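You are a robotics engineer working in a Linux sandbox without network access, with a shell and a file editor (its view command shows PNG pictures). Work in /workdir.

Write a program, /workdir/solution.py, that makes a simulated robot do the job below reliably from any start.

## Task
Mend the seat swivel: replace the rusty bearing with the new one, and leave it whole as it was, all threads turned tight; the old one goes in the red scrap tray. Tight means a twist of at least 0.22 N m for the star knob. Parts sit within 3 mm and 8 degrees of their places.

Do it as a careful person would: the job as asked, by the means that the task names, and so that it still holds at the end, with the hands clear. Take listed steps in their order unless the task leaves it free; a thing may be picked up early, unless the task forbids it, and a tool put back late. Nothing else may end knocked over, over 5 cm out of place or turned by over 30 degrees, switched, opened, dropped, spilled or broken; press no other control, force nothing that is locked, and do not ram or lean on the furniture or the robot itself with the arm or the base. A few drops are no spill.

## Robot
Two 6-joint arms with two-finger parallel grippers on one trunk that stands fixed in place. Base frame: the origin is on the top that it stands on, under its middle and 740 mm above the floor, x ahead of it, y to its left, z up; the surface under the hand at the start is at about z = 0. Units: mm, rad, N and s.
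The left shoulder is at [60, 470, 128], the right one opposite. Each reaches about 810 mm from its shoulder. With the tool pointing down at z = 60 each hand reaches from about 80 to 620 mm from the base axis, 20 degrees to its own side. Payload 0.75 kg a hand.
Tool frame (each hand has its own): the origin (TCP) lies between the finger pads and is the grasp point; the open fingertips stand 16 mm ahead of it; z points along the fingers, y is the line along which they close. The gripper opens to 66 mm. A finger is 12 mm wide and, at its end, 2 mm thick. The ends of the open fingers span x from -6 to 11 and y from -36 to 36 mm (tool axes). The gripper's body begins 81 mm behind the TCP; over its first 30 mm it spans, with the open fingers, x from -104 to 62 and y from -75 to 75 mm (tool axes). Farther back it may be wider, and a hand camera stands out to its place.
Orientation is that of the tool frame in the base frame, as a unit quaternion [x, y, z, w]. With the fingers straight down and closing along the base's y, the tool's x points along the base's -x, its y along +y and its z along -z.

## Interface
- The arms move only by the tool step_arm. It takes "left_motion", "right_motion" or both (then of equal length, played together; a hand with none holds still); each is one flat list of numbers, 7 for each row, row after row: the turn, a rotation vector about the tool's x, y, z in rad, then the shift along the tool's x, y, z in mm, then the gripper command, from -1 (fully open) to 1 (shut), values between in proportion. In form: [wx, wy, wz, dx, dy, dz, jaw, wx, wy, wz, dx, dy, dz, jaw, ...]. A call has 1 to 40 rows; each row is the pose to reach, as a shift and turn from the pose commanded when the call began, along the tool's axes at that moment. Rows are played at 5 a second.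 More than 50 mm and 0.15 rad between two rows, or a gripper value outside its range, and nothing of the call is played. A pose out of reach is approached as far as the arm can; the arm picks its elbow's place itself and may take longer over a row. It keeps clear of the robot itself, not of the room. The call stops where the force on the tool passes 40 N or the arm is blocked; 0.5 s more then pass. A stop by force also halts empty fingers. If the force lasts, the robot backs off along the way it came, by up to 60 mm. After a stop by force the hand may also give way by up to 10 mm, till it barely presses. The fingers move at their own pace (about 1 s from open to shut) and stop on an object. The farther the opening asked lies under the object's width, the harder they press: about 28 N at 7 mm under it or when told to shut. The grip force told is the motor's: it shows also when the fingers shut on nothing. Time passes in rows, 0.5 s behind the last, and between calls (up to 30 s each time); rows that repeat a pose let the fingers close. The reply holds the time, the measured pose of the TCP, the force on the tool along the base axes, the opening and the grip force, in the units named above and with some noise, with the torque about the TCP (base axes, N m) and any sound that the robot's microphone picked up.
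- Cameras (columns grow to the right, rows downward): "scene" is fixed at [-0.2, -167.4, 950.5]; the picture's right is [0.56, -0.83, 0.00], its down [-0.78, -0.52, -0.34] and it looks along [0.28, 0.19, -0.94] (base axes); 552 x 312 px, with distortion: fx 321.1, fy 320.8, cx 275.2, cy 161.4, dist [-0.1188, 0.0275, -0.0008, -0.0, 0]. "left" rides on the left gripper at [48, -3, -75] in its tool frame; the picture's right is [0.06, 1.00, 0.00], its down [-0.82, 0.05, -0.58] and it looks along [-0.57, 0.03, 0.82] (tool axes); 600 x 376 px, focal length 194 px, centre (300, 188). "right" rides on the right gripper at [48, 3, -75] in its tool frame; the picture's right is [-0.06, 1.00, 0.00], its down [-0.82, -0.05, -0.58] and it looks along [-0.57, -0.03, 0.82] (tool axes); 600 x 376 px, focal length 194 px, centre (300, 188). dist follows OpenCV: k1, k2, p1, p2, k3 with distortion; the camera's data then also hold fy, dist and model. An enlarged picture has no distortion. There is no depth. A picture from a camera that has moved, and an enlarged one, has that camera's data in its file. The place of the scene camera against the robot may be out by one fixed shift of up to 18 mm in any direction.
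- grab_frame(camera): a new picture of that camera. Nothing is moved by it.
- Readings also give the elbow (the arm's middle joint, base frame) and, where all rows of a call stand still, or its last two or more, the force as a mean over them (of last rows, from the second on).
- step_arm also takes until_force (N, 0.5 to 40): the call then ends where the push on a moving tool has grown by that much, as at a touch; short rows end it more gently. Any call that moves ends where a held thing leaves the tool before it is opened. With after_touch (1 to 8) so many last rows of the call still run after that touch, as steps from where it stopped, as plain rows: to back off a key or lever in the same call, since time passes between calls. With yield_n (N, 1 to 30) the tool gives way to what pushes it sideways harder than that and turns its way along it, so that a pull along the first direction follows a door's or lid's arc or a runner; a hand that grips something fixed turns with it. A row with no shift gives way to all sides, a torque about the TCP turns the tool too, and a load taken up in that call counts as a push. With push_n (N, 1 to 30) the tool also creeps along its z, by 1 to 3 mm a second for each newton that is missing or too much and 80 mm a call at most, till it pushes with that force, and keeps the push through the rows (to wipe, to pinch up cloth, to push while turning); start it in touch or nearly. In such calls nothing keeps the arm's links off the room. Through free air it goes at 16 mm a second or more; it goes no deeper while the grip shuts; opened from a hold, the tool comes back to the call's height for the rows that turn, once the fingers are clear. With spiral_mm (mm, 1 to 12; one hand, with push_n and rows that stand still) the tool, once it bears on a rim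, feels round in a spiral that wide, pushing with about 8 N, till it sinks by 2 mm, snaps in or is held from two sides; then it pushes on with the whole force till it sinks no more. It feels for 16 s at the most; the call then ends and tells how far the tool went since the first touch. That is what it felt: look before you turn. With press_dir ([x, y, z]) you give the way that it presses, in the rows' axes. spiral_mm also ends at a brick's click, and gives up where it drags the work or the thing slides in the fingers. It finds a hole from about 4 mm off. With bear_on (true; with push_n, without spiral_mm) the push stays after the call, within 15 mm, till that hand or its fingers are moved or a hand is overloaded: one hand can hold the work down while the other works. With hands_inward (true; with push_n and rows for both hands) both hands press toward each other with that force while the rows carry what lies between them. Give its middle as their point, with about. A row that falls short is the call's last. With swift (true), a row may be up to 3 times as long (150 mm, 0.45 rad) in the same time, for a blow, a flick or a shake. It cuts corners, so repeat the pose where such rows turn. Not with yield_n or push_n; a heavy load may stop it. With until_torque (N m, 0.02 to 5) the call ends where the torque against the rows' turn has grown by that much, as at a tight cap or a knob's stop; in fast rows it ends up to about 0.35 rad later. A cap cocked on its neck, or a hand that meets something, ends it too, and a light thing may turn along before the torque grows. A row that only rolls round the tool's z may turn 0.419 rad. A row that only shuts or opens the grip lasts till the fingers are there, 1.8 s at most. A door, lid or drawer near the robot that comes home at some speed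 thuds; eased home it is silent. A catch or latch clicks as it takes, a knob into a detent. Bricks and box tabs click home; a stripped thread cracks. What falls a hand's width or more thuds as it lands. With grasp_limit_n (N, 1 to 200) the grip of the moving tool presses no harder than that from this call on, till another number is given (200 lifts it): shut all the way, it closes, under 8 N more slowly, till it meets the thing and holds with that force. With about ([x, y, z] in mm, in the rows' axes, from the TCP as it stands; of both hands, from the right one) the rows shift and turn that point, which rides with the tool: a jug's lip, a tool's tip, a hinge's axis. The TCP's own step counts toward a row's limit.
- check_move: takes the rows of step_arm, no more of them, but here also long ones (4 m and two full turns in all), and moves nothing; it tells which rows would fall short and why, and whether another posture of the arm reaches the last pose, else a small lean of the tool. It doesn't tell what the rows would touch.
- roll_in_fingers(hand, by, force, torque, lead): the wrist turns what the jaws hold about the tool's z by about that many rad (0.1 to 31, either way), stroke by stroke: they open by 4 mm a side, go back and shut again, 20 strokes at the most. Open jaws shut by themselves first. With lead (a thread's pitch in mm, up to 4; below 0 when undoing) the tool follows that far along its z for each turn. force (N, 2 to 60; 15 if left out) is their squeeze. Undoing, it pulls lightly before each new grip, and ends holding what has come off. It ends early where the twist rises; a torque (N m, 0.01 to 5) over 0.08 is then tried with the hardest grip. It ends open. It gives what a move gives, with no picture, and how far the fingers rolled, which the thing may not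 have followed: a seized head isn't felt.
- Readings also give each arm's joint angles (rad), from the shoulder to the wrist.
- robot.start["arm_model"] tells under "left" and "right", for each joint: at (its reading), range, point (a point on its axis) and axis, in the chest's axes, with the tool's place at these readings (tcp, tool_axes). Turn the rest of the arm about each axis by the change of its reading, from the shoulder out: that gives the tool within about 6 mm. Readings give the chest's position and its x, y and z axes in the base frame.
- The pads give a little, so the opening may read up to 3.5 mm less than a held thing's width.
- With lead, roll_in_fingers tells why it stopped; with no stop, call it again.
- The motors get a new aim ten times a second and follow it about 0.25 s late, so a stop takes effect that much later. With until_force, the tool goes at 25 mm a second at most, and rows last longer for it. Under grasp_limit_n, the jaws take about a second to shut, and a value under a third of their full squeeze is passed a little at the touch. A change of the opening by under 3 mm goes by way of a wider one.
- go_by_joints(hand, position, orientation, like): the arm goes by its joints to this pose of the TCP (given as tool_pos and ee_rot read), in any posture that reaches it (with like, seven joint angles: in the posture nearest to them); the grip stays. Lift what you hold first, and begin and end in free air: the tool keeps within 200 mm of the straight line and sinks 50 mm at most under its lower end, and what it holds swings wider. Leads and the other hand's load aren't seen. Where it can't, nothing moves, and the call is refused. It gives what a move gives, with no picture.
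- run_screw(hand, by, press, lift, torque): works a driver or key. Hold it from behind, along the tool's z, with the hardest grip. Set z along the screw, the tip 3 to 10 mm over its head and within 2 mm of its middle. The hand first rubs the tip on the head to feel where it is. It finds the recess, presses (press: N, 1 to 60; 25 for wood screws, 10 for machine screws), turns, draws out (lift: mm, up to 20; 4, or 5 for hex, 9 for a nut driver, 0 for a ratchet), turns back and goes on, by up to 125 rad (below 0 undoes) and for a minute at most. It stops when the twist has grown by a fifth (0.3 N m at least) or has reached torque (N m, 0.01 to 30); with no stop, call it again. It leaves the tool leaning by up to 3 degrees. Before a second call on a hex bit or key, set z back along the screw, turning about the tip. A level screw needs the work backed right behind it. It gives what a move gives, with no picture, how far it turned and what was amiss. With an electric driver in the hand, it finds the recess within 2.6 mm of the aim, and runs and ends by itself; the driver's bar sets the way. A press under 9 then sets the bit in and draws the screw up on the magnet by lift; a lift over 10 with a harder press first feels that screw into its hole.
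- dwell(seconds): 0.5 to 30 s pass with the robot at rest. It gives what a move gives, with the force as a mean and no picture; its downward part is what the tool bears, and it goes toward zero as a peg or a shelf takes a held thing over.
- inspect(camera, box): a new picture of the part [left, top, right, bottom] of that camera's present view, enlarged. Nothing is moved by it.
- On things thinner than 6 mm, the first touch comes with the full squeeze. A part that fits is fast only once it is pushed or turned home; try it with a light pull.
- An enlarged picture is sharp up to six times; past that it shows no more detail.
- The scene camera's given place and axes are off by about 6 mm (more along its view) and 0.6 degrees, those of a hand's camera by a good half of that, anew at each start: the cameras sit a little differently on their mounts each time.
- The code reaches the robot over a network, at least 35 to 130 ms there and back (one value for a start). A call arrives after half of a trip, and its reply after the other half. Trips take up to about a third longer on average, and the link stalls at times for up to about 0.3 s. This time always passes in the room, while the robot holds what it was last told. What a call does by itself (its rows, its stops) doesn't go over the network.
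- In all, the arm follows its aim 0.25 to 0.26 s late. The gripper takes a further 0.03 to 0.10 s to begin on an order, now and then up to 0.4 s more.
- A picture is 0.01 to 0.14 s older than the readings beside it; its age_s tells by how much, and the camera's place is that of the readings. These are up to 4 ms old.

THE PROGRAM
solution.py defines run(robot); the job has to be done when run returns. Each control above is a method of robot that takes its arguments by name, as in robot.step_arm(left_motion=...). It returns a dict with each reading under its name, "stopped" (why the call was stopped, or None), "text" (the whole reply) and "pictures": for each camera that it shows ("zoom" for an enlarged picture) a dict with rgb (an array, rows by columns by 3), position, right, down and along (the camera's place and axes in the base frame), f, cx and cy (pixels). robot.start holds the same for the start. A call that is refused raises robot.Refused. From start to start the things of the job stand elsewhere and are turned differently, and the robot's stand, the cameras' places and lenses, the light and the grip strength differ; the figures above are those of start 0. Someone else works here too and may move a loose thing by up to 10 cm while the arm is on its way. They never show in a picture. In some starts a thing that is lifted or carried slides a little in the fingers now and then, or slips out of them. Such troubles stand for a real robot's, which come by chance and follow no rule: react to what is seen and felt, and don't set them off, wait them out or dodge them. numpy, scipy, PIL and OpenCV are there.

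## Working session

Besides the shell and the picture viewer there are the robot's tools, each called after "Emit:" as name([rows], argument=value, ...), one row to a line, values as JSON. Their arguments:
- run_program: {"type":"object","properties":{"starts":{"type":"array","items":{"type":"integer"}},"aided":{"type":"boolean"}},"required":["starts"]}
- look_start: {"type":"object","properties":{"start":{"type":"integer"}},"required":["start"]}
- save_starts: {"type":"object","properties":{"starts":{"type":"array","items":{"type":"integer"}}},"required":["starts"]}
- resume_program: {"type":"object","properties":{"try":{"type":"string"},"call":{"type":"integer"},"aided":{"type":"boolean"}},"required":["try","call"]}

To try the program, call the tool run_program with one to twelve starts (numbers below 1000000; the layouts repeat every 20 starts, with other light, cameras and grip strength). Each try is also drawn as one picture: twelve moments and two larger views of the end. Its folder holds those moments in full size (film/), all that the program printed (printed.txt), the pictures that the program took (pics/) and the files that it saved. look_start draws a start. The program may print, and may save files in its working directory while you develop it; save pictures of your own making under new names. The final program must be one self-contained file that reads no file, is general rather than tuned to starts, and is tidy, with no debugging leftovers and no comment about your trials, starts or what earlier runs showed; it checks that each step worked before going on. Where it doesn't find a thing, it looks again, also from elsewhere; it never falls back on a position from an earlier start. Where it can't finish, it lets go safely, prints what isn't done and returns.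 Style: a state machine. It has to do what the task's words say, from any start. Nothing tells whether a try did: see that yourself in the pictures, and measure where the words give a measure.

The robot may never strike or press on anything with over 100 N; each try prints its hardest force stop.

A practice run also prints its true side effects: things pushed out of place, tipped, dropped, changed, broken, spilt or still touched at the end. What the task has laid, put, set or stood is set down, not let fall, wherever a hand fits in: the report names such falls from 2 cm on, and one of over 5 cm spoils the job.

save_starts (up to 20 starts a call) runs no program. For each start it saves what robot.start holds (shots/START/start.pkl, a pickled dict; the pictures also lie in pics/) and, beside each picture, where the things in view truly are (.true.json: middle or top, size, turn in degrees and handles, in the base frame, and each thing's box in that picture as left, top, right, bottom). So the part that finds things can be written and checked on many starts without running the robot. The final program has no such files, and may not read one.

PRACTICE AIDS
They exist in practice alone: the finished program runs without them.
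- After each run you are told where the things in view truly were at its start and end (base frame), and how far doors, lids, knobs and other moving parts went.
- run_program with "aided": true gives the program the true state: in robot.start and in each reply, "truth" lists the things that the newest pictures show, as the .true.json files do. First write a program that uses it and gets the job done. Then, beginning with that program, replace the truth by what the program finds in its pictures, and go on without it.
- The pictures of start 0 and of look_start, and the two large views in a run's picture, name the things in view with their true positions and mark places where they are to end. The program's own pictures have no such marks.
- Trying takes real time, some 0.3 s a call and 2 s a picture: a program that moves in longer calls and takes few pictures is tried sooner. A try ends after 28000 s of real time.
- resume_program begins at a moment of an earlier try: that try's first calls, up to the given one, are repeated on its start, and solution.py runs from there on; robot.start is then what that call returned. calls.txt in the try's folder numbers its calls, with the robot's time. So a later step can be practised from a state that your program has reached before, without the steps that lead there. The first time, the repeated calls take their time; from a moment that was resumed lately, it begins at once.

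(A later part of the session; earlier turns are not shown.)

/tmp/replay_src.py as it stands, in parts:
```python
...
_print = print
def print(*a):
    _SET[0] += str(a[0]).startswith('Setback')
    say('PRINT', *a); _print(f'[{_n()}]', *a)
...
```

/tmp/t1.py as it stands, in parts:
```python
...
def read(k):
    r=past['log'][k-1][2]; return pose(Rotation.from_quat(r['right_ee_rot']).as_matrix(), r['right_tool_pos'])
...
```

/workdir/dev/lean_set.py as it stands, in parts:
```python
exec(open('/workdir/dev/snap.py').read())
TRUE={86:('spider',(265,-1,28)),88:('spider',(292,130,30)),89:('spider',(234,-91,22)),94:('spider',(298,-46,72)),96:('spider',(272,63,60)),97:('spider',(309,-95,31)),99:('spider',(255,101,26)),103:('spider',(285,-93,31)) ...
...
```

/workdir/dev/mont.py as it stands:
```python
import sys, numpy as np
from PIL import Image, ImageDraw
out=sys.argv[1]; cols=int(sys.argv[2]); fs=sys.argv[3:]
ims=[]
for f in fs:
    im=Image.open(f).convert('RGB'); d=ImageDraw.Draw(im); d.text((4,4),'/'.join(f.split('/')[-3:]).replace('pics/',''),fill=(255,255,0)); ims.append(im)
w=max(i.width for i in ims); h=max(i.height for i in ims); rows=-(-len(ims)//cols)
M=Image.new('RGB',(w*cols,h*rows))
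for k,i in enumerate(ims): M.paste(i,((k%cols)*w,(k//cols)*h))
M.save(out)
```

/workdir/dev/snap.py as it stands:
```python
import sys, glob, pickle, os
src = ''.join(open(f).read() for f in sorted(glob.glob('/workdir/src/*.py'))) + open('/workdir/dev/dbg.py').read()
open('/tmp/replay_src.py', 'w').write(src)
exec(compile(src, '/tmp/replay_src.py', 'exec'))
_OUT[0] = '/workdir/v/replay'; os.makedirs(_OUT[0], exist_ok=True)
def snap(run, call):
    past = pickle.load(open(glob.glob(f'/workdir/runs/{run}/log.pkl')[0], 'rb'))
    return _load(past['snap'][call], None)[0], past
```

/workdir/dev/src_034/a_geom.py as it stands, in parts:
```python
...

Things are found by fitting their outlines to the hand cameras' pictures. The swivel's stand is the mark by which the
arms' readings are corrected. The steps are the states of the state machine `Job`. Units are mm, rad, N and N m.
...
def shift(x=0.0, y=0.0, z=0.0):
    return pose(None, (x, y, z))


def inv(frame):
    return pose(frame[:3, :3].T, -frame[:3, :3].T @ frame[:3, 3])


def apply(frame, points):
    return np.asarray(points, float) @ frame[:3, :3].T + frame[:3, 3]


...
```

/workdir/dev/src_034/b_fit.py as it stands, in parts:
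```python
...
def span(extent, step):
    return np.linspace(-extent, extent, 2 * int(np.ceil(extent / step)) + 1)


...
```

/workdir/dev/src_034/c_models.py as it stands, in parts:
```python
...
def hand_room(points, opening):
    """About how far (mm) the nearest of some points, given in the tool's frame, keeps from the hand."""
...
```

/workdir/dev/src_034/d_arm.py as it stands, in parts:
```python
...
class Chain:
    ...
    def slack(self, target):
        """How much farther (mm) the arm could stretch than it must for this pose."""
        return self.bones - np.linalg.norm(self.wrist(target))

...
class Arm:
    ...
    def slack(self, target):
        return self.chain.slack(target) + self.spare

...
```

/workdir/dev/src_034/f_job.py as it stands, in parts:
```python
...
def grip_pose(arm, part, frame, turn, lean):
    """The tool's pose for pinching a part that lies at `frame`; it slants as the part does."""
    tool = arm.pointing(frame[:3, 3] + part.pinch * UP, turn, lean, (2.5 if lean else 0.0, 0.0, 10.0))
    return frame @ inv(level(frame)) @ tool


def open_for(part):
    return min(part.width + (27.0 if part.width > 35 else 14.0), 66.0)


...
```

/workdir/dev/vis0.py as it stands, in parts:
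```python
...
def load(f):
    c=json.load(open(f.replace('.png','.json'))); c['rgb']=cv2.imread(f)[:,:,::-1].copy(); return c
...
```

Emit:
run_program(starts=[104,105,106,107,108,109,110,111,114,116,121,123])

```text
start 104: the program ran to its end; ended at 859 s after 601 calls; force stops 0; side effects: none; picture: runs/034_start104/film.png
truly, at the start (base frame, mm): new bearing middle [225.0, 12.0, 8.0], turned 80.0 degrees; seat spider middle [349.0, -11.0, 86.0], turned -90.0 degrees; brass collar middle [349.0, -11.0, 105.0], turned -90.0 degrees; star knob middle [349.0, -12.0, 121.0], turned -90.0 degrees; rusty bearing middle [349.0, -11.0, 64.0], turned -90.0 degrees; scrap top [387.0, -242.0, 4.0], turned -64.0 degrees; swivel stand middle [349.0, -11.0, 60.0], turned -90.0 degrees; red scrap tray middle [387.0, -242.0, 15.0], turned -64.0 degrees; leaflet middle [628.0, -35.0, 133.0], turned -91.0 degrees
truly, at the end (base frame, mm): new bearing middle [351.0, -12.0, 64.0], turned 53.0 degrees; seat spider middle [351.0, -12.0, 86.0], turned -92.0 degrees; brass collar middle [351.0, -12.0, 105.0], turned -97.0 degrees; star knob middle [351.0, -12.0, 121.0], turned 8.0 degrees; rusty bearing middle [388.0, -243.0, 12.0], turned -114.0 degrees; scrap top [388.0, -241.0, 4.0], turned -64.0 degrees; yellow duster middle [278.0, 478.0, 25.0], its own corners [[383.0, 517.0, 5.0], [331.0, 433.0, 29.0], [223.0, 416.0, 39.0], [223.0, 545.0, 61.0]], 21% lying open; cloth tub middle [389.0, 474.0, 40.0], turned -90.0 degrees; red scrap tray middle [388.0, -241.0, 15.0], turned -64.0 degrees; green cloth middle [478.0, 483.0, 34.0], its own corners [[509.0, 479.0, 5.0], [455.0, 398.0, 7.0], [545.0, 405.0, 53.0], [495.0, 580.0, 62.0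]], 26% lying open; swivel stand middle [350.0, -12.0, 60.0], turned -91.0 degrees; orange t-shirt middle [406.0, -629.0, 44.0], its own corners (two of the hem, then the upper outer ends) [[414.0, -723.0, 3.0], [388.0, -619.0, 2.0], [533.0, -710.0, 12.0], [347.0, -697.0, 1.0]], the middle of its top edge [438.0, -519.0, 4.0], 12% lying open
[601] The swivel is mended.
[601] real 774 cpu 57 sim 859.3 pics 148

start 105: the program ran to its end; ended at 823 s after 564 calls; force stops 0; side effects: none; picture: runs/034_start105/film.png
truly, at the start (base frame, mm): new bearing middle [384.0, 144.0, 8.0], turned 165.0 degrees; seat spider middle [349.0, -11.0, 86.0], turned -90.0 degrees; brass collar middle [349.0, -11.0, 105.0], turned -90.0 degrees; star knob middle [349.0, -12.0, 121.0], turned -90.0 degrees; rusty bearing middle [349.0, -11.0, 64.0], turned -90.0 degrees; scrap top [325.0, -257.0, 4.0], turned -110.0 degrees; swivel stand middle [349.0, -11.0, 60.0], turned -90.0 degrees; red scrap tray middle [325.0, -257.0, 15.0], turned -110.0 degrees; leaflet middle [633.0, 6.0, 133.0], turned -87.0 degrees
truly, at the end (base frame, mm): new bearing middle [350.0, -11.0, 64.0], turned 151.0 degrees; seat spider middle [349.0, -10.0, 86.0], turned -90.0 degrees; brass collar middle [349.0, -10.0, 105.0], turned -83.0 degrees; star knob middle [350.0, -11.0, 121.0], turned 19.0 degrees; rusty bearing middle [321.0, -249.0, 12.0], turned -165.0 degrees; scrap top [325.0, -257.0, 4.0], turned -110.0 degrees; red scrap tray middle [325.0, -257.0, 15.0], turned -110.0 degrees; cloth tub middle [389.0, 474.0, 40.0], turned -90.0 degrees; orange t-shirt middle [406.0, -629.0, 44.0], its own corners (two of the hem, then the upper outer ends) [[414.0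, -723.0, 3.0], [388.0, -619.0, 2.0], [533.0, -710.0, 12.0], [347.0, -697.0, 1.0]], the middle of its top edge [438.0, -519.0, 4.0], 12% lying open; swivel stand middle [349.0, -11.0, 60.0], turned -90.0 degrees
truly, parts that move: spares box right side turns from 90 (shut) to 0 (open) degrees: 0 at the start, 0 to 0 on the way, 0 at the end
[520] Setback: the hand does not get to its place
[564] The swivel is mended.
[564] real 771 cpu 56 sim 823.3 pics 122

start 106: the program ran to its end; ended at 789 s after 516 calls; force stops 0; side effects: none; picture: runs/034_start106/film.png
truly, at the start (base frame, mm): new bearing middle [363.0, 293.0, 8.0], turned -117.0 degrees; seat spider middle [349.0, -11.0, 86.0], turned -90.0 degrees; brass collar middle [349.0, -11.0, 105.0], turned -90.0 degrees; star knob middle [349.0, -12.0, 121.0], turned -90.0 degrees; rusty bearing middle [349.0, -11.0, 64.0], turned -90.0 degrees; scrap top [330.0, -266.0, 4.0], turned -102.0 degrees; red scrap tray middle [330.0, -266.0, 15.0], turned -102.0 degrees; swivel stand middle [349.0, -11.0, 60.0], turned -90.0 degrees; leaflet middle [617.0, -23.0, 133.0], turned -87.0 degrees; yellow duster middle [278.0, 478.0, 25.0], its own corners [[383.0, 517.0, 5.0], [331.0, 433.0, 29.0], [223.0, 416.0, 39.0], [223.0, 545.0, 61.0]], 21% lying open; cloth tub middle [389.0, 474.0, 40.0], turned -90.0 degrees; green cloth middle [478.0, 483.0, 34.0], its own corners [[509.0, 479.0, 5.0], [455.0, 398.0, 7.0], [545.0, 405.0, 53.0], [495.0, 580.0, 62.0]], 26% lying open
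truly, at the end (base frame, mm): new bearing middle [349.0, -12.0, 64.0], turned 134.0 degrees; seat spider middle [349.0, -10.0, 86.0], turned -91.0 degrees; brass collar middle [349.0, -11.0, 105.0], turned -101.0 degrees; star knob middle [350.0, -11.0, 121.0], turned 19.0 degrees; rusty bearing middle [329.0, -265.0, 12.0], turned -168.0 degrees; scrap top [331.0, -266.0, 4.0], turned -102.0 degrees; red scrap tray middle [331.0, -266.0, 15.0], turned -102.0 degrees; yellow duster middle [278.0, 478.0, 25.0], its own corners [[383.0, 517.0, 5.0], [331.0, 433.0, 29.0], [223.0, 416.0, 39.0], [223.0, 545.0, 61.0]], 21% lying open; cloth tub middle [389.0, 474.0, 40.0], turned -90.0 degrees; green cloth middle [478.0, 483.0, 34.0], its own corners [[509.0, 479.0, 5.0], [455.0, 398.0, 7.0], [545.0, 405.0, 53.0], [495.0, 580.0, 62.0]], 26% lying open; swivel stand middle [349.0, -11.0, 60.0], turned -90.0 degrees; orange t-shirt middle [406.0, -629.0, 44.0], its own corners (two of the hem, then the upper outer ends) [[414.0, -723.0, 3.0], [388.0, -619.0, 2.0], [533.0, -710.0, 12.0], [347.0, -697.0, 1.0]], the middle of its top edge [438.0, -519.0, 4.0], 12% lying open
[516] The swivel is mended.
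[516] real 719 cpu 50 sim 789.4 pics 116

start 107: the program ran to its end; ended at 824 s after 538 calls; force stops 0; side effects: none; picture: runs/034_start107/film.png
truly, at the start (base frame, mm): new bearing middle [356.0, 173.0, 8.0], turned -56.0 degrees; seat spider middle [349.0, -11.0, 86.0], turned -90.0 degrees; brass collar middle [349.0, -11.0, 105.0], turned -90.0 degrees; star knob middle [349.0, -12.0, 121.0], turned -90.0 degrees; rusty bearing middle [349.0, -11.0, 64.0], turned -90.0 degrees; scrap top [384.0, -262.0, 4.0], turned -60.0 degrees; swivel stand middle [349.0, -11.0, 60.0], turned -90.0 degrees; red scrap tray middle [384.0, -262.0, 15.0], turned -60.0 degrees; leaflet middle [619.0, -31.0, 133.0], turned -85.0 degrees
truly, at the end (base frame, mm): new bearing middle [349.0, -12.0, 64.0], turned -72.0 degrees; seat spider middle [349.0, -11.0, 86.0], turned -90.0 degrees; brass collar middle [350.0, -11.0, 105.0], turned -99.0 degrees; star knob middle [350.0, -11.0, 121.0], turned 15.0 degrees; rusty bearing middle [379.0, -254.0, 12.0], turned -114.0 degrees; scrap top [382.0, -261.0, 4.0], turned -60.0 degrees; yellow duster middle [278.0, 478.0, 25.0], its own corners [[383.0, 517.0, 5.0], [331.0, 433.0, 29.0], [223.0, 416.0, 39.0], [223.0, 545.0, 61.0]], 21% lying open; red scrap tray middle [382.0, -261.0, 15.0], turned -60.0 degrees; cloth tub middle [389.0, 474.0, 40.0], turned -90.0 degrees; green cloth middle [478.0, 483.0, 34.0], its own corners [[509.0, 479.0, 5.0], [455.0, 398.0, 7.0], [545.0, 405.0, 53.0], [495.0, 580.0, 62.0]], 26% lying open; orange t-shirt middle [406.0, -629.0, 44.0], its own corners (two of the hem, then the upper outer ends) [[414.0, -723.0, 3.0], [388.0, -619.0, 2.0], [533.0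, -710.0, 12.0], [347.0, -697.0, 1.0]], the middle of its top edge [438.0, -519.0, 4.0], 12% lying open; swivel stand middle [349.0, -11.0, 60.0], turned -90.0 degrees
[538] The swivel is mended.
[538] real 725 cpu 48 sim 824.2 pics 114

start 108: the program ran to its end; ended at 767 s after 543 calls; force stops 0; side effects: none; picture: runs/034_start108/film.png
truly, at the start (base frame, mm): new bearing middle [385.0, 183.0, 8.0], turned -11.0 degrees; seat spider middle [349.0, 39.0, 86.0], turned -90.0 degrees; brass collar middle [349.0, 39.0, 105.0], turned -90.0 degrees; star knob middle [349.0, 38.0, 121.0], turned -90.0 degrees; rusty bearing middle [349.0, 39.0, 64.0], turned -90.0 degrees; scrap top [318.0, -246.0, 4.0], turned -62.0 degrees; red scrap tray middle [318.0, -246.0, 15.0], turned -62.0 degrees; swivel stand middle [349.0, 39.0, 60.0], turned -90.0 degrees; leaflet middle [629.0, 14.0, 133.0], turned -91.0 degrees
truly, at the end (base frame, mm): new bearing middle [350.0, 39.0, 64.0], turned -26.0 degrees; seat spider middle [350.0, 39.0, 86.0], turned -90.0 degrees; brass collar middle [349.0, 39.0, 105.0], turned -78.0 degrees; star knob middle [350.0, 40.0, 121.0], turned 58.0 degrees; rusty bearing middle [326.0, -244.0, 12.0], turned -136.0 degrees; scrap top [319.0, -245.0, 4.0], turned -62.0 degrees; red scrap tray middle [319.0, -245.0, 15.0], turned -62.0 degrees; yellow duster middle [278.0, 528.0, 25.0], its own corners [[382.0, 567.0, 5.0], [330.0, 483.0, 29.0], [223.0, 466.0, 39.0], [223.0, 595.0, 61.0]], 21% lying open; cloth tub middle [389.0, 524.0, 40.0], turned -90.0 degrees; orange t-shirt middle [407.0, -579.0, 44.0], its own corners (two of the hem, then the upper outer ends) [[414.0, -673.0, 3.0], [388.0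, -568.0, 2.0], [533.0, -659.0, 12.0], [347.0, -647.0, 1.0]], the middle of its top edge [438.0, -469.0, 4.0], 12% lying open; swivel stand middle [349.0, 39.0, 60.0], turned -90.0 degrees; green cloth middle [478.0, 533.0, 34.0], its own corners [[509.0, 530.0, 5.0], [454.0, 448.0, 7.0], [545.0, 455.0, 53.0], [494.0, 630.0, 62.0]], 26% lying open; yoke jig middle [657.0, -361.0, 59.0], turned -90.0 degrees
[420] Setback: the star knob does not go down the post
[543] The swivel is mended.
[543] real 713 cpu 48 sim 767.4 pics 117

start 109: the program ran to its end; ended at 740 s after 507 calls; force stops 0; side effects: none; picture: runs/034_start109/film.png
truly, at the start (base frame, mm): new bearing middle [238.0, 138.0, 8.0], turned -140.0 degrees; seat spider middle [349.0, -11.0, 86.0], turned -90.0 degrees; brass collar middle [349.0, -11.0, 105.0], turned -90.0 degrees; star knob middle [349.0, -12.0, 121.0], turned -90.0 degrees; rusty bearing middle [349.0, -11.0, 64.0], turned -90.0 degrees; scrap top [318.0, -282.0, 4.0], turned -109.0 degrees; swivel stand middle [349.0, -11.0, 60.0], turned -90.0 degrees; red scrap tray middle [318.0, -282.0, 15.0], turned -109.0 degrees; leaflet middle [624.0, 13.0, 133.0], turned -92.0 degrees
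truly, at the end (base frame, mm): new bearing middle [349.0, -12.0, 64.0], turned -137.0 degrees; seat spider middle [349.0, -12.0, 86.0], turned -90.0 degrees; brass collar middle [349.0, -11.0, 105.0], turned -98.0 degrees; star knob middle [350.0, -10.0, 121.0], turned 24.0 degrees; rusty bearing middle [319.0, -280.0, 12.0], turned -168.0 degrees; scrap top [318.0, -282.0, 4.0], turned -109.0 degrees; red scrap tray middle [318.0, -282.0, 15.0], turned -109.0 degrees; yellow duster middle [278.0, 478.0, 25.0], its own corners [[383.0, 517.0, 5.0], [330.0, 433.0, 29.0], [223.0, 416.0, 39.0], [223.0, 545.0, 61.0]], 21% lying open; cloth tub middle [389.0, 474.0, 40.0], turned -90.0 degrees; green cloth middle [478.0, 483.0, 34.0], its own corners [[509.0, 480.0, 5.0], [454.0, 398.0, 7.0], [545.0, 405.0, 53.0], [494.0, 580.0, 62.0]], 26% lying open; orange t-shirt middle [407.0, -629.0, 44.0], its own corners (two of the hem, then the upper outer ends) [[414.0, -723.0, 3.0], [388.0, -618.0, 2.0], [533.0, -709.0, 12.0], [347.0, -697.0, 1.0]], the middle of its top edge [438.0, -519.0, 4.0], 12% lying open; swivel stand middle [349.0, -11.0, 60.0], turned -90.0 degrees; yoke jig middle [657.0, -411.0, 59.0], turned -90.0 degrees
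[507] The swivel is mended.
[507] real 682 cpu 49 sim 740.4 pics 112

start 110: the program ran to its end; ended at 778 s after 555 calls; force stops 0; side effects: none; picture: runs/034_start110/film.png
truly, at the start (base frame, mm): new bearing middle [278.0, 287.0, 8.0], turned 125.0 degrees; seat spider middle [349.0, 39.0, 86.0], turned -90.0 degrees; brass collar middle [349.0, 39.0, 105.0], turned -90.0 degrees; star knob middle [349.0, 38.0, 121.0], turned -90.0 degrees; rusty bearing middle [349.0, 39.0, 64.0], turned -90.0 degrees; scrap top [317.0, -230.0, 4.0], turned -79.0 degrees; swivel stand middle [349.0, 39.0, 60.0], turned -90.0 degrees; red scrap tray middle [317.0, -230.0, 15.0], turned -79.0 degrees; leaflet middle [629.0, 45.0, 133.0], turned -96.0 degrees; yellow duster middle [278.0, 528.0, 25.0], its own corners [[383.0, 567.0, 5.0], [331.0, 483.0, 29.0], [223.0, 466.0, 39.0], [223.0, 595.0, 61.0]], 21% lying open
truly, at the end (base frame, mm): new bearing middle [350.0, 39.0, 64.0], turned 108.0 degrees; seat spider middle [349.0, 38.0, 86.0], turned -90.0 degrees; brass collar middle [349.0, 38.0, 105.0], turned -88.0 degrees; star knob middle [350.0, 40.0, 121.0], turned 52.0 degrees; rusty bearing middle [323.0, -231.0, 12.0], turned -107.0 degrees; scrap top [320.0, -235.0, 4.0], turned -80.0 degrees; red scrap tray middle [320.0, -235.0, 15.0], turned -80.0 degrees; yellow duster middle [278.0, 528.0, 25.0], its own corners [[383.0, 567.0, 5.0], [331.0, 483.0, 29.0], [223.0, 466.0, 39.0], [223.0, 595.0, 61.0]], 21% lying open; cloth tub middle [389.0, 524.0, 40.0], turned -90.0 degrees; orange t-shirt middle [406.0, -579.0, 44.0], its own corners (two of the hem, then the upper outer ends) [[414.0, -673.0, 3.0], [388.0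, -569.0, 2.0], [533.0, -660.0, 12.0], [347.0, -647.0, 1.0]], the middle of its top edge [438.0, -469.0, 4.0], 12% lying open; swivel stand middle [349.0, 39.0, 60.0], turned -90.0 degrees; green cloth middle [478.0, 533.0, 34.0], its own corners [[509.0, 529.0, 5.0], [455.0, 448.0, 7.0], [545.0, 455.0, 53.0], [495.0, 630.0, 62.0]], 26% lying open; yoke jig middle [657.0, -361.0, 59.0], turned -90.0 degrees
[555] The swivel is mended.
[555] real 735 cpu 48 sim 777.7 pics 131

start 111: the program ran to its end; ended at 477 s after 416 calls; force stops 0; side effects: none; picture: runs/034_start111/film.png
truly, at the start (base frame, mm): new bearing middle [246.0, 164.0, 8.0], turned -126.0 degrees; seat spider middle [349.0, -11.0, 86.0], turned -90.0 degrees; brass collar middle [349.0, -11.0, 105.0], turned -90.0 degrees; star knob middle [349.0, -12.0, 121.0], turned -90.0 degrees; rusty bearing middle [349.0, -11.0, 64.0], turned -90.0 degrees; scrap top [382.0, -239.0, 4.0], turned -74.0 degrees; swivel stand middle [349.0, -11.0, 60.0], turned -90.0 degrees; red scrap tray middle [382.0, -239.0, 15.0], turned -74.0 degrees; leaflet middle [622.0, -9.0, 133.0], turned -91.0 degrees
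truly, at the end (base frame, mm): new bearing middle [349.0, -12.0, 64.0], turned -126.0 degrees; seat spider middle [348.0, -11.0, 86.0], turned -90.0 degrees; brass collar middle [32.0, -71.0, 5.0], turned -66.0 degrees; star knob middle [158.0, 8.0, 12.0], turned -106.0 degrees; rusty bearing middle [386.0, -244.0, 12.0], turned -114.0 degrees; swivel stand middle [349.0, -11.0, 60.0], turned -90.0 degrees; yellow duster middle [278.0, 478.0, 25.0], its own corners [[383.0, 517.0, 5.0], [331.0, 433.0, 29.0], [223.0, 416.0, 39.0], [223.0, 545.0, 61.0]], 21% lying open; red scrap tray middle [382.0, -239.0, 15.0], turned -74.0 degrees; cloth tub middle [389.0, 474.0, 40.0], turned -90.0 degrees; leaflet middle [622.0, -9.0, 133.0], turned -91.0 degrees; green cloth middle [478.0, 483.0, 34.0], its own corners [[509.0, 479.0, 5.0], [455.0, 398.0, 7.0], [545.0, 405.0, 53.0], [495.0, 580.0, 62.0]], 26% lying open
[181] Setback: the brass collar is no longer in the fingers
[350] Setback: no hand can get at the brass collar
[362] Setback: no hand can get at the brass collar
[371] Setback: no hand can get at the brass collar
[380] Setback: no hand can get at the brass collar
[389] Setback: no hand can get at the brass collar
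[398] Setback: no hand can get at the brass collar
[407] Setback: no hand can get at the brass collar
[416] Setback: no hand can get at the brass collar
[416] real 514 cpu 56 sim 476.8 pics 154

start 114: the program ran to its end; ended at 804 s after 548 calls; force stops 0; side effects: none; picture: runs/034_start114/film.png
truly, at the start (base frame, mm): new bearing middle [309.0, 146.0, 8.0], turned 9.0 degrees; seat spider middle [349.0, -11.0, 86.0], turned -90.0 degrees; brass collar middle [349.0, -11.0, 105.0], turned -90.0 degrees; star knob middle [349.0, -12.0, 121.0], turned -90.0 degrees; rusty bearing middle [349.0, -11.0, 64.0], turned -90.0 degrees; scrap top [354.0, -272.0, 4.0], turned -105.0 degrees; red scrap tray middle [354.0, -272.0, 15.0], turned -105.0 degrees; swivel stand middle [349.0, -11.0, 60.0], turned -90.0 degrees; leaflet middle [623.0, -42.0, 133.0], turned -96.0 degrees
truly, at the end (base frame, mm): new bearing middle [350.0, -11.0, 64.0], turned 2.0 degrees; seat spider middle [350.0, -11.0, 86.0], turned -90.0 degrees; brass collar middle [349.0, -12.0, 105.0], turned -69.0 degrees; star knob middle [350.0, -10.0, 121.0], turned 25.0 degrees; rusty bearing middle [353.0, -273.0, 12.0], turned -171.0 degrees; scrap top [355.0, -272.0, 4.0], turned -105.0 degrees; red scrap tray middle [355.0, -272.0, 15.0], turned -105.0 degrees; cloth tub middle [389.0, 474.0, 40.0], turned -90.0 degrees; green cloth middle [478.0, 483.0, 34.0], its own corners [[509.0, 479.0, 5.0], [455.0, 398.0, 7.0], [545.0, 405.0, 53.0], [495.0, 580.0, 62.0]], 26% lying open; orange t-shirt middle [406.0, -629.0, 44.0], its own corners (two of the hem, then the upper outer ends) [[414.0, -723.0, 3.0], [388.0, -619.0, 2.0], [533.0, -710.0, 12.0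], [347.0, -697.0, 1.0]], the middle of its top edge [438.0, -519.0, 4.0], 12% lying open; swivel stand middle [349.0, -11.0, 60.0], turned -90.0 degrees; yoke jig middle [657.0, -411.0, 59.0], turned -90.0 degrees
[548] The swivel is mended.
[548] real 705 cpu 50 sim 804.4 pics 114

start 116: the program ran to its end; ended at 716 s after 505 calls; force stops 0; side effects: none; picture: runs/034_start116/film.png
truly, at the start (base frame, mm): new bearing middle [266.0, 201.0, 8.0], turned 63.0 degrees; seat spider middle [349.0, 39.0, 86.0], turned -90.0 degrees; brass collar middle [349.0, 39.0, 105.0], turned -90.0 degrees; star knob middle [349.0, 38.0, 121.0], turned -90.0 degrees; rusty bearing middle [349.0, 39.0, 64.0], turned -90.0 degrees; scrap top [384.0, -204.0, 4.0], turned -103.0 degrees; red scrap tray middle [384.0, -204.0, 15.0], turned -103.0 degrees; swivel stand middle [349.0, 39.0, 60.0], turned -90.0 degrees; leaflet middle [636.0, 77.0, 133.0], turned -94.0 degrees
truly, at the end (base frame, mm): new bearing middle [349.0, 38.0, 64.0], turned 57.0 degrees; seat spider middle [349.0, 38.0, 86.0], turned -90.0 degrees; brass collar middle [350.0, 39.0, 105.0], turned -87.0 degrees; star knob middle [350.0, 40.0, 121.0], turned 52.0 degrees; rusty bearing middle [386.0, -203.0, 12.0], turned -167.0 degrees; scrap top [383.0, -204.0, 4.0], turned -103.0 degrees; red scrap tray middle [383.0, -204.0, 15.0], turned -103.0 degrees; yellow duster middle [278.0, 528.0, 25.0], its own corners [[383.0, 567.0, 5.0], [331.0, 483.0, 29.0], [223.0, 466.0, 39.0], [223.0, 595.0, 61.0]], 21% lying open; cloth tub middle [389.0, 524.0, 40.0], turned -90.0 degrees; orange t-shirt middle [406.0, -579.0, 44.0], its own corners (two of the hem, then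 the upper outer ends) [[414.0, -673.0, 3.0], [388.0, -569.0, 2.0], [533.0, -660.0, 12.0], [347.0, -647.0, 1.0]], the middle of its top edge [438.0, -469.0, 4.0], 12% lying open; swivel stand middle [349.0, 39.0, 60.0], turned -90.0 degrees; green cloth middle [478.0, 533.0, 34.0], its own corners [[509.0, 529.0, 5.0], [455.0, 448.0, 7.0], [545.0, 455.0, 53.0], [495.0, 630.0, 62.0]], 26% lying open; yoke jig middle [657.0, -361.0, 59.0], turned -90.0 degrees
[505] The swivel is mended.
[505] real 661 cpu 48 sim 715.8 pics 118

start 121: the program ran to its end; ended at 766 s after 546 calls; force stops 0; side effects: none; picture: runs/034_start121/film.png
truly, at the start (base frame, mm): new bearing middle [434.0, 145.0, 8.0], turned -83.0 degrees; seat spider middle [349.0, -11.0, 86.0], turned -90.0 degrees; brass collar middle [349.0, -11.0, 105.0], turned -90.0 degrees; star knob middle [349.0, -12.0, 121.0], turned -90.0 degrees; rusty bearing middle [349.0, -11.0, 64.0], turned -90.0 degrees; scrap top [368.0, -249.0, 4.0], turned -93.0 degrees; swivel stand middle [349.0, -11.0, 60.0], turned -90.0 degrees; red scrap tray middle [368.0, -249.0, 15.0], turned -93.0 degrees; leaflet middle [639.0, 8.0, 133.0], turned -89.0 degrees
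truly, at the end (base frame, mm): new bearing middle [349.0, -11.0, 64.0], turned -102.0 degrees; seat spider middle [349.0, -10.0, 86.0], turned -90.0 degrees; brass collar middle [349.0, -10.0, 105.0], turned -122.0 degrees; star knob middle [350.0, -10.0, 121.0], turned 17.0 degrees; rusty bearing middle [367.0, -238.0, 12.0], turned -106.0 degrees; scrap top [368.0, -249.0, 4.0], turned -93.0 degrees; red scrap tray middle [368.0, -249.0, 15.0], turned -93.0 degrees; yellow duster middle [278.0, 478.0, 25.0], its own corners [[383.0, 517.0, 5.0], [330.0, 433.0, 29.0], [223.0, 416.0, 39.0], [223.0, 545.0, 61.0]], 21% lying open; cloth tub middle [389.0, 474.0, 40.0], turned -90.0 degrees; green cloth middle [478.0, 483.0, 34.0], its own corners [[509.0, 480.0, 5.0], [454.0, 398.0, 7.0], [545.0, 405.0, 53.0], [494.0, 580.0, 62.0]], 26% lying open; orange t-shirt middle [407.0, -629.0, 44.0], its own corners (two of the hem, then the upper outer ends) [[414.0, -723.0, 3.0], [388.0, -618.0, 2.0], [533.0, -709.0, 12.0], [347.0, -697.0, 1.0]], the middle of its top edge [438.0, -519.0, 4.0], 12% lying open; swivel stand middle [349.0, -11.0, 60.0], turned -90.0 degrees
[342] Setback: the spider does not go down the post
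[546] The swivel is mended.
[546] real 706 cpu 51 sim 765.6 pics 126

start 123: the program ran to its end; ended at 888 s after 600 calls; force stops 0; side effects: none; picture: runs/034_start123/film.png
truly, at the start (base frame, mm): new bearing middle [429.0, 223.0, 8.0], turned -4.0 degrees; seat spider middle [349.0, -11.0, 86.0], turned -90.0 degrees; brass collar middle [349.0, -11.0, 105.0], turned -90.0 degrees; star knob middle [349.0, -12.0, 121.0], turned -90.0 degrees; rusty bearing middle [349.0, -11.0, 64.0], turned -90.0 degrees; scrap top [316.0, -256.0, 4.0], turned -65.0 degrees; swivel stand middle [349.0, -11.0, 60.0], turned -90.0 degrees; red scrap tray middle [316.0, -256.0, 15.0], turned -65.0 degrees; leaflet middle [631.0, 23.0, 133.0], turned -88.0 degrees
truly, at the end (base frame, mm): new bearing middle [349.0, -12.0, 64.0], turned -36.0 degrees; seat spider middle [349.0, -10.0, 86.0], turned -90.0 degrees; brass collar middle [349.0, -10.0, 105.0], turned -98.0 degrees; star knob middle [350.0, -10.0, 121.0], turned 24.0 degrees; rusty bearing middle [320.0, -250.0, 12.0], turned -107.0 degrees; scrap top [316.0, -256.0, 4.0], turned -65.0 degrees; red scrap tray middle [316.0, -256.0, 15.0], turned -65.0 degrees; yellow duster middle [278.0, 478.0, 25.0], its own corners [[383.0, 517.0, 5.0], [330.0, 433.0, 29.0], [223.0, 416.0, 39.0], [223.0, 545.0, 61.0]], 21% lying open; cloth tub middle [389.0, 474.0, 40.0], turned -90.0 degrees; green cloth middle [478.0, 483.0, 34.0], its own corners [[509.0, 480.0, 5.0], [454.0, 398.0, 7.0], [545.0, 405.0, 53.0], [494.0, 580.0, 62.0]], 26% lying open; orange t-shirt middle [407.0, -629.0, 44.0], its own corners (two of the hem, then the upper outer ends) [[414.0, -723.0, 3.0], [388.0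, -618.0, 2.0], [533.0, -709.0, 12.0], [347.0, -697.0, 1.0]], the middle of its top edge [438.0, -519.0, 4.0], 12% lying open; swivel stand middle [349.0, -11.0, 60.0], turned -90.0 degrees; yoke jig middle [657.0, -411.0, 59.0], turned -90.0 degrees
[268] Setback: the arm was stopped
[302] Setback: no hand can get at the new bearing
[600] The swivel is mended.
[600] real 839 cpu 78 sim 887.8 pics 166
```

```bash
cd /workdir; awk -F'[][]' '$2>=165 && $2<=215' runs/034_start111/say.txt | grep -v "=0\.[0-5]" | cut -c1-190 | head -60; awk -F'[][]' '$2>=345 && $2<=362' runs/034_start111/say.txt | grep -v "=0\.[0-6]" | cut -c1-190 | head -30
```

```text
[167]   see star knob 196/204=0.96 z 1.5 tint [-0.   -0.06] off [-0.41 -0.76  0.73] [-0.74  0.17  0.07]
[167] spotted star knob tip 0.0 [171.08   0.52   1.49] slant 0.0 scrapped False
[167] STATE choose star knob table right t 228.9
[167] plan brass collar table strain 8.6 right (np.float64(0.25), np.float64(0.0))
[167] STATE approach brass collar table right t 228.9
[172]   see stand 324/338=0.96
[172] sight right innov [ 0.8  -0.46  0.53] [ 0.3  -2.25 -1.18] left [-0.08 -0.19 -0.03] J6 0.08
[173]   see brass collar 247/259=0.95 z 100.8 tint [0.35 1.45] off [ 0.13  0.3  -0.25] [-0.18  0.27  0.  ]
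[175]   see stand 324/328=0.99
[175] sight right innov [ 0.09 -0.05  0.  ] [ 0.11 -0.07 -0.08] left [ 0.02 -0.05 -0.02] J6 0.1
[176]   see brass collar 263/267=0.99 z 100.7 tint [0.35 1.42] off [ 0.02 -0.05 -0.08] [-0.22  0.14  0.  ]
[176] STATE grasp brass collar table right t 238.0
[178] settle 1 [-0.19  0.05  0.35] [-0.42  0.75 -0.04] push 5.2
[179] shut brass collar 28.5 [ 0.23 -0.36 -0.67]
[179] STATE lift brass collar table right t 242.6
[181] PRINT Setback: the brass collar is no longer in the fingers
[181] STATE recover brass collar table right t 245.5
[183] STATE take_stock brass collar table right t 248.3
[186]   see stand 266/274=0.97
[186] sight right innov [0.56 0.08 0.11] [ 0.21  0.52 -1.47] left [-0.12 -0.42 -0.32] J6 0.09
[190]   see brass collar tip1.6 21/33=0.64 z 25.4 tint [0.22 0.18] off [15.26  8.47  0.39] [-0.21  2.97  1.1 ]
[192]   see brass collar 120/146=0.82 z 0.7 tint [0.02 0.35] off [-0.18  1.31  0.69] [-0.    0.19 -0.  ]
[196]   see brass collar 25/38=0.66 z 1.3 tint [0.04 0.29] off [-3.1   0.13 -3.34] [-0.57 -0.71 -0.01]
[196]   see brass collar 21/34=0.62 z 3.4 tint [0.03 0.23] off [-7.68  0.85 -3.26] [4.13 4.53 0.02]
[196]   see brass collar 30/37=0.81 z 0.5 tint [0.09 0.33] off [-0.03 -2.58 -4.55] [ 9.48 -9.06 -0.01]
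[196]   see brass collar 30/35=0.86 z -0.9 tint [0.09 0.35] off [-2.93 -2.14 -6.2 ] [15.73 -0.42  0.04]
[196]   see brass collar 30/35=0.86 z 1.4 tint [0.08 0.36] off [-3.59 -1.5  -2.4 ] [7.25 9.39 0.02]
[196]   see brass collar 21/33=0.64 z 2.0 tint [0.03 0.45] off [ 4.82 -3.63 -3.26] [-2.98 -2.02 -0.03]
[196]   see brass collar 30/39=0.77 z 6.2 tint [0.03 0.28] off [-0.79 -0.54 -2.32] [1.16 4.52 0.08]
[196]   see brass collar 29/38=0.76 z 5.8 tint [0.03 0.25] off [ 0.17 -0.76 -2.78] [ 9.04 -7.69 -0.06]
[196]   see brass collar 22/31=0.71 z 7.6 tint [0.03 0.21] off [-5.89 -0.89 -4.67] [ 3.87 -1.11  0.01]
[196]   see brass collar 24/38=0.63 z 6.1 tint [0.11 0.33] off [-0.44 -1.96 -3.55] [ 8.63 -7.05 -0.03]
[196]   see brass collar 25/40=0.62 z 3.0 tint [0.03 0.21] off [-2.65  2.09 -6.53] [-0.69 -2.31 -0.02]
[196]   see brass collar 24/40=0.60 z -1.8 tint [0.02 0.29] off [-2.76 10.27 -5.7 ] [-1.94  3.96 -0.  ]
[196]   see brass collar 24/35=0.69 z 6.9 tint [0.08 0.48] off [-1.75 -0.06 -0.73] [5.48 7.74 0.04]
[196]   see brass collar 26/33=0.79 z 10.2 tint [0.12 0.58] off [ 3.43 -1.63  0.24] [12.16  8.46  0.17]
[196]   see brass collar 29/35=0.83 z 10.0 tint [0.09 0.48] off [-0.27  0.62  1.59] [ 2.25  8.15 -0.03]
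[196]   see brass collar 28/38=0.74 z 13.4 tint [0.08 0.47] off [-0.08  0.78  1.73] [-4.1  -4.43  0.07]
[196]   see brass collar 24/40=0.60 z 10.1 tint [0.04 0.22] off [-2.58  4.94  3.65] [-0.63 -1.61  0.02]
[196]   see brass collar 25/39=0.64 z 2.5 tint [0.   0.32] off [-4.65  9.11 -4.07] [-7.26 -8.35  0.07]
[196]   see brass collar 25/35=0.71 z 14.1 tint [0.05 0.6 ] off [ 0.97 -0.19  2.52] [ 5.63 -1.69  0.18]
[196]   see brass collar 25/31=0.81 z 14.3 tint [0.11 0.59] off [ 4.78 -1.69 -0.12] [-2.27  8.38 -0.04]
[196]   see brass collar 23/33=0.70 z 12.4 tint [0.08 0.42] off [-4.47  0.63  3.22] [-1.54  1.32 -0.01]
[196]   see brass collar 26/39=0.67 z 1.8 tint [0.27 1.16] off [  0.09  -1.51 -14.89] [-4.27 14.3   0.14]
[196]   see brass collar 29/39=0.74 z 5.3 tint [0.26 1.17] off [ -0.9    6.03 -11.44] [-5.23 12.01 -0.02]
[196]   see brass collar 31/38=0.82 z 18.4 tint [0.25 1.11] off [ 1.73  0.11 10.88] [-8.91 17.08 -0.01]
[196] spotted brass collar tip 0.0 [ 52.32 -88.69   0.69] slant 0.0 scrapped False
[196] STATE choose brass collar table right t 250.4
[196] plan spider table strain 11.1 right (np.float64(0.25), np.float64(0.61))
[196] STATE approach spider table right t 250.4
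[200]   see stand 311/320=0.97
[200] sight right innov [ 0.18 -0.18 -0.03] [ 0.26 -1.11 -0.34] left [ 0.   -0.07 -0.01] J6 -0.6
[201]   see spider 492/511=0.96 z 72.0 tint [0.22 0.11] off [-0.23  0.18  0.03] [-0.3   0.06  0.36]
[203]   see stand 284/289=0.98
[203] sight right innov [-0.19  0.03 -0.07] [-0.24 -0.09 -0.42] left [-0.03  0.05 -0.08] J6 -0.63
[204]   see spider 475/500=0.95 z 72.2 tint [0.2  0.11] off [0.09 0.06 0.14] [-0.27 -0.01 -0.07]
[204] STATE grasp spider table right t 264.2
[210] settle 5 [-0.08  0.15  0.14] [-0.18  0.42 -0.55] push 8.1
[211] shut spider 39.7 [ 0.15 -0.04 -0.72]
[211] STATE lift spider table right t 279.6
[345]   eased -0.2 [-2.9 -3.1  2.5] 101.9
[349]   see stand 265/284=0.93
[349] sight right innov [ 0.05  0.   -0.03] [-0.17 -0.41  0.49] left [-0.01 -0.08  0.29] J6 -0.63
[350]   see spider 490/529=0.93 z 71.6 tint [0.22 0.12] off [-0.76 -0.07 -0.37] [-0.39  0.   -0.18]
[350] seated spider [-0.76 -0.07 71.63] -0.47807347072221035
[350] STATE choose spider post right t 454.3
[350] plan brass collar post strain inf right False
[350] plan brass collar table strain inf right False
[350] PRINT Setback: no hand can get at the brass collar
[350] STATE recover brass collar table right t 454.3
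[352] STATE take_stock brass collar table right t 457.8
[358]   see stand 261/275=0.95
[358] sight right innov [ 0.19 -0.09  0.01] [-0.41 -0.14 -0.37] left [-0.23 -0.19 -0.22] J6 0.09
[362]   see brass collar 112/134=0.84 z 1.9 tint [0.02 0.37] off [0.84 0.83 1.87] [-0.15  0.28 -0.  ]
[362] spotted brass collar tip 0.0 [ 53.14 -87.83   1.87] slant 0.0 scrapped True
[362] STATE choose brass collar table right t 461.9
[362] plan brass collar post strain inf right False
[362] plan brass collar table strain inf right False
[362] PRINT Setback: no hand can get at the brass collar
[362] STATE recover brass collar table right t 461.9
[362] STATE take_stock brass collar table right t 461.9
```

View /workdir/runs/034_start111/film.png

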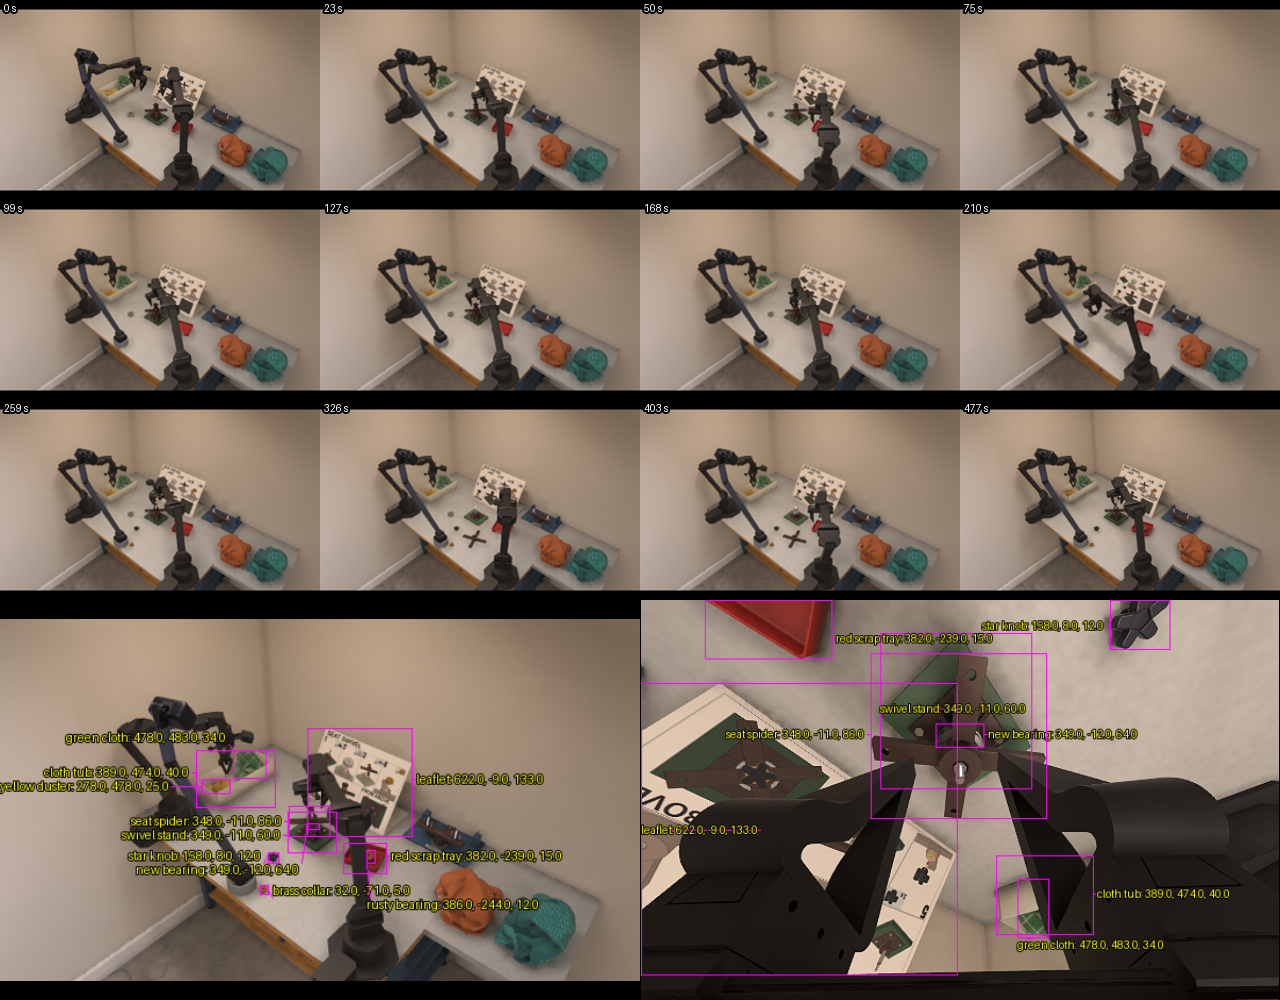

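```bash
cd /workdir; cat > /tmp/q.py <<'E'
exec(open('/workdir/dev/snap.py').read())
say = lambda *a: None
job, past = snap('034_start111', 362)
part = job.part = job.collar
obstacles = job.obstacles(part)
arm = job.arms[1]
for place in (part.frame[:3, 3].copy(), (32, -71, 0), (25, 16, 0), (75, 10, 0)):
    part.frame = shift(*place)
    _print(place)
    for lean in (0.14, 0.25, 0.36, 0.48, 0.58, 0.75):
        row = []
        for turn in span(1.5, 0.5):
            tool = grip_pose(arm, part, part.frame, turn, lean)
            row.append(f"{arm.slack(tool):4.0f}/{hand_room(apply(inv(tool), obstacles), open_for(part)):3.0f}")
        _print(lean, ' '.join(row))
for n, (name, kw, r) in enumerate(past['log']):
    if r['pictures'] and n in range(186, 197):
        for k, p in r['pictures'].items(): cv2.imwrite(f'/workdir/v/p{n}.png', cv2.imdecode(p['rgb'], 1)[:, :, ::-1])
E
rm -f v/p1*.png; python /tmp/q.py; python dev/mont.py v/m.png 2 v/p190.png v/p191.png $(ls v/p19[2-6].png | head -2) 2>/dev/null || ls v/p1*
```

```text
[ 53.14 -87.83   1.87]
0.14  211/-31  224/-26  233/-35  237/-37  233/-35  224/-36  211/-36
0.25  212/-31  235/-25  253/-31  260/-29  253/-22  235/-29  212/-31
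0.36  211/-31  245/-22  272/-26  283/-21  272/-11  245/-20  211/-26
0.48  210/-31  256/-20  293/-20  307/ -9  293/  1  256/ -8  210/-19
0.58  208/-31  263/-20  309/-14  327/  1  309/  9  263/  2  208/-13
0.75  203/-32  273/-16  333/ -2  359/ 20  333/ 30  273/ 22  203/ -1
(32, -71, 0)
0.14  195/-48  207/-44  216/-43  220/-41  216/-40  207/-42  195/-44
0.25  195/-48  218/-42  236/-39  243/-35  236/-34  218/-38  195/-41
0.36  194/-48  229/-40  256/-34  266/-28  256/-26  229/-32  194/-38
0.48  193/-47  239/-36  276/-27  290/-18  276/-16  239/-23  193/-33
0.58  191/-45  247/-33  292/-21  310/ -9  292/ -7  247/-15  191/-28
0.75  187/-41  256/-25  317/ -6  342/  8  317/ 11  256/  1  187/-19
(25, 16, 0)
0.14  109/-49  122/-45  131/-50  134/-50  131/-50  122/-49  109/-49
0.25  110/-51  133/-44  151/-53  157/-54  151/-53  133/-50  110/-47
0.36  110/-58  144/-52  170/-58  180/-58  170/-53  144/-49  110/-45
0.48  109/-65  155/-64  191/-64  205/-58  191/-52  155/-45  109/-40
0.58  108/-64  163/-65  207/-63  224/-57  207/-49  163/-41  108/-36
0.75  104/-60  174/-62  232/-58  255/-51  232/-41  174/-32  104/-24
(75, 10, 0)
0.14  116/-50  129/-50  138/-50  141/-48  138/-44  129/-43  116/-41
0.25  117/-53  140/-54  158/-54  164/-47  158/-42  140/-39  117/-35
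0.36  116/-53  151/-58  177/-58  187/-46  177/-40  151/-33  116/-28
0.48  116/-51  162/-63  198/-60  212/-44  198/-36  162/-26  116/-18
0.58  114/-51  169/-67  214/-59  231/-43  214/-31  169/-18  114/ -9
0.75  111/-71  181/-77  239/-58  262/-37  239/-21  181/-12  111/-12
```

View /workdir/v/m.png

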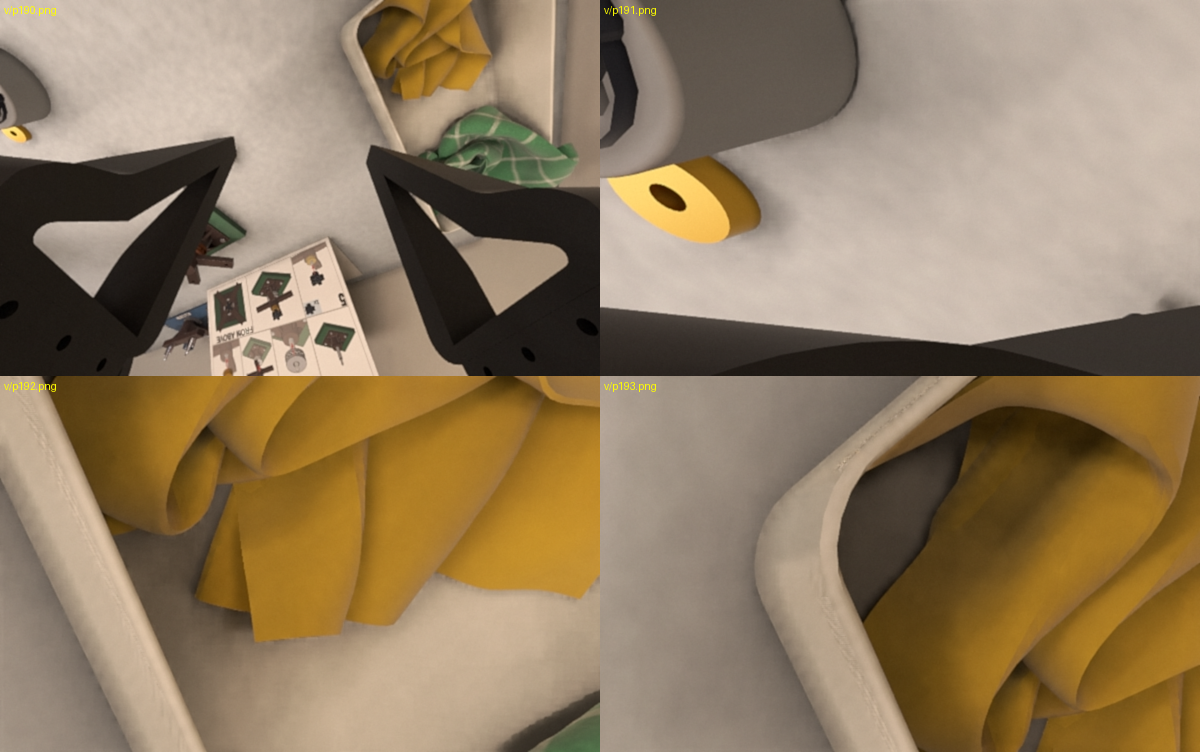

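```bash
cd /workdir; cat > /tmp/q.py <<'E'
import pickle, numpy as np, cv2
outs=[]
for s in (0, 11, 3, 8):
    st=pickle.load(open(f'/workdir/shots/{s}/start.pkl','rb'))
    p=st['pictures']['scene']
    im=np.asarray(p['rgb'])[:,:,::-1].copy()
    K=6
    R=np.array([p['right'],p['down'],p['along']]); c=np.array(p['position'])
    def proj(P):
        q=(P-c)@R.T
        uv,_=cv2.projectPoints(q.astype(float),np.zeros(3),np.zeros(3),np.array([[p['f'],0,p['cx']],[0,p.get('fy',p['f']),p['cy']],[0,0,1.]]),np.array(p.get('dist',[0]*5),float))
        return uv[:,0]
    im=cv2.resize(im,None,fx=K,fy=K,interpolation=cv2.INTER_CUBIC)
    t=np.arange(40)*np.pi/20
    for r,z,col in ((52,0,(0,255,255)),(52,70,(0,255,0)),(45,140,(255,255,0)),(20,300,(255,0,255))):
        for u in proj(np.c_[r*np.cos(t),r*np.sin(t),np.full(40,z)]): cv2.circle(im,tuple(int(v*K) for v in u),1,col,-1)
    u=(proj(np.array([[0,0,100.]]))[0]*K).astype(int)
    outs.append(cv2.copyMakeBorder(im,400,400,400,400,0)[u[1]+100:u[1]+600,u[0]+120:u[0]+680])
    print(s,c,st['chest position'])
cv2.imwrite('/workdir/v/m.png',np.vstack([np.hstack(outs[:2]),np.hstack(outs[2:])]))
E
python /tmp/q.py
```

```text
0 [-2.000e-01 -1.674e+02  9.505e+02] [-0.0, -0.1, 128.2]
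11 [ -963.7 -1294.8  1316.8] [-0.1, 0.2, 128.1]
3 [-145.2  360.1  743.4] [-0.1, 0.0, 128.0]
8 [106.8 -49.3 982.9] [-0.1, 0.1, 128.0]
```

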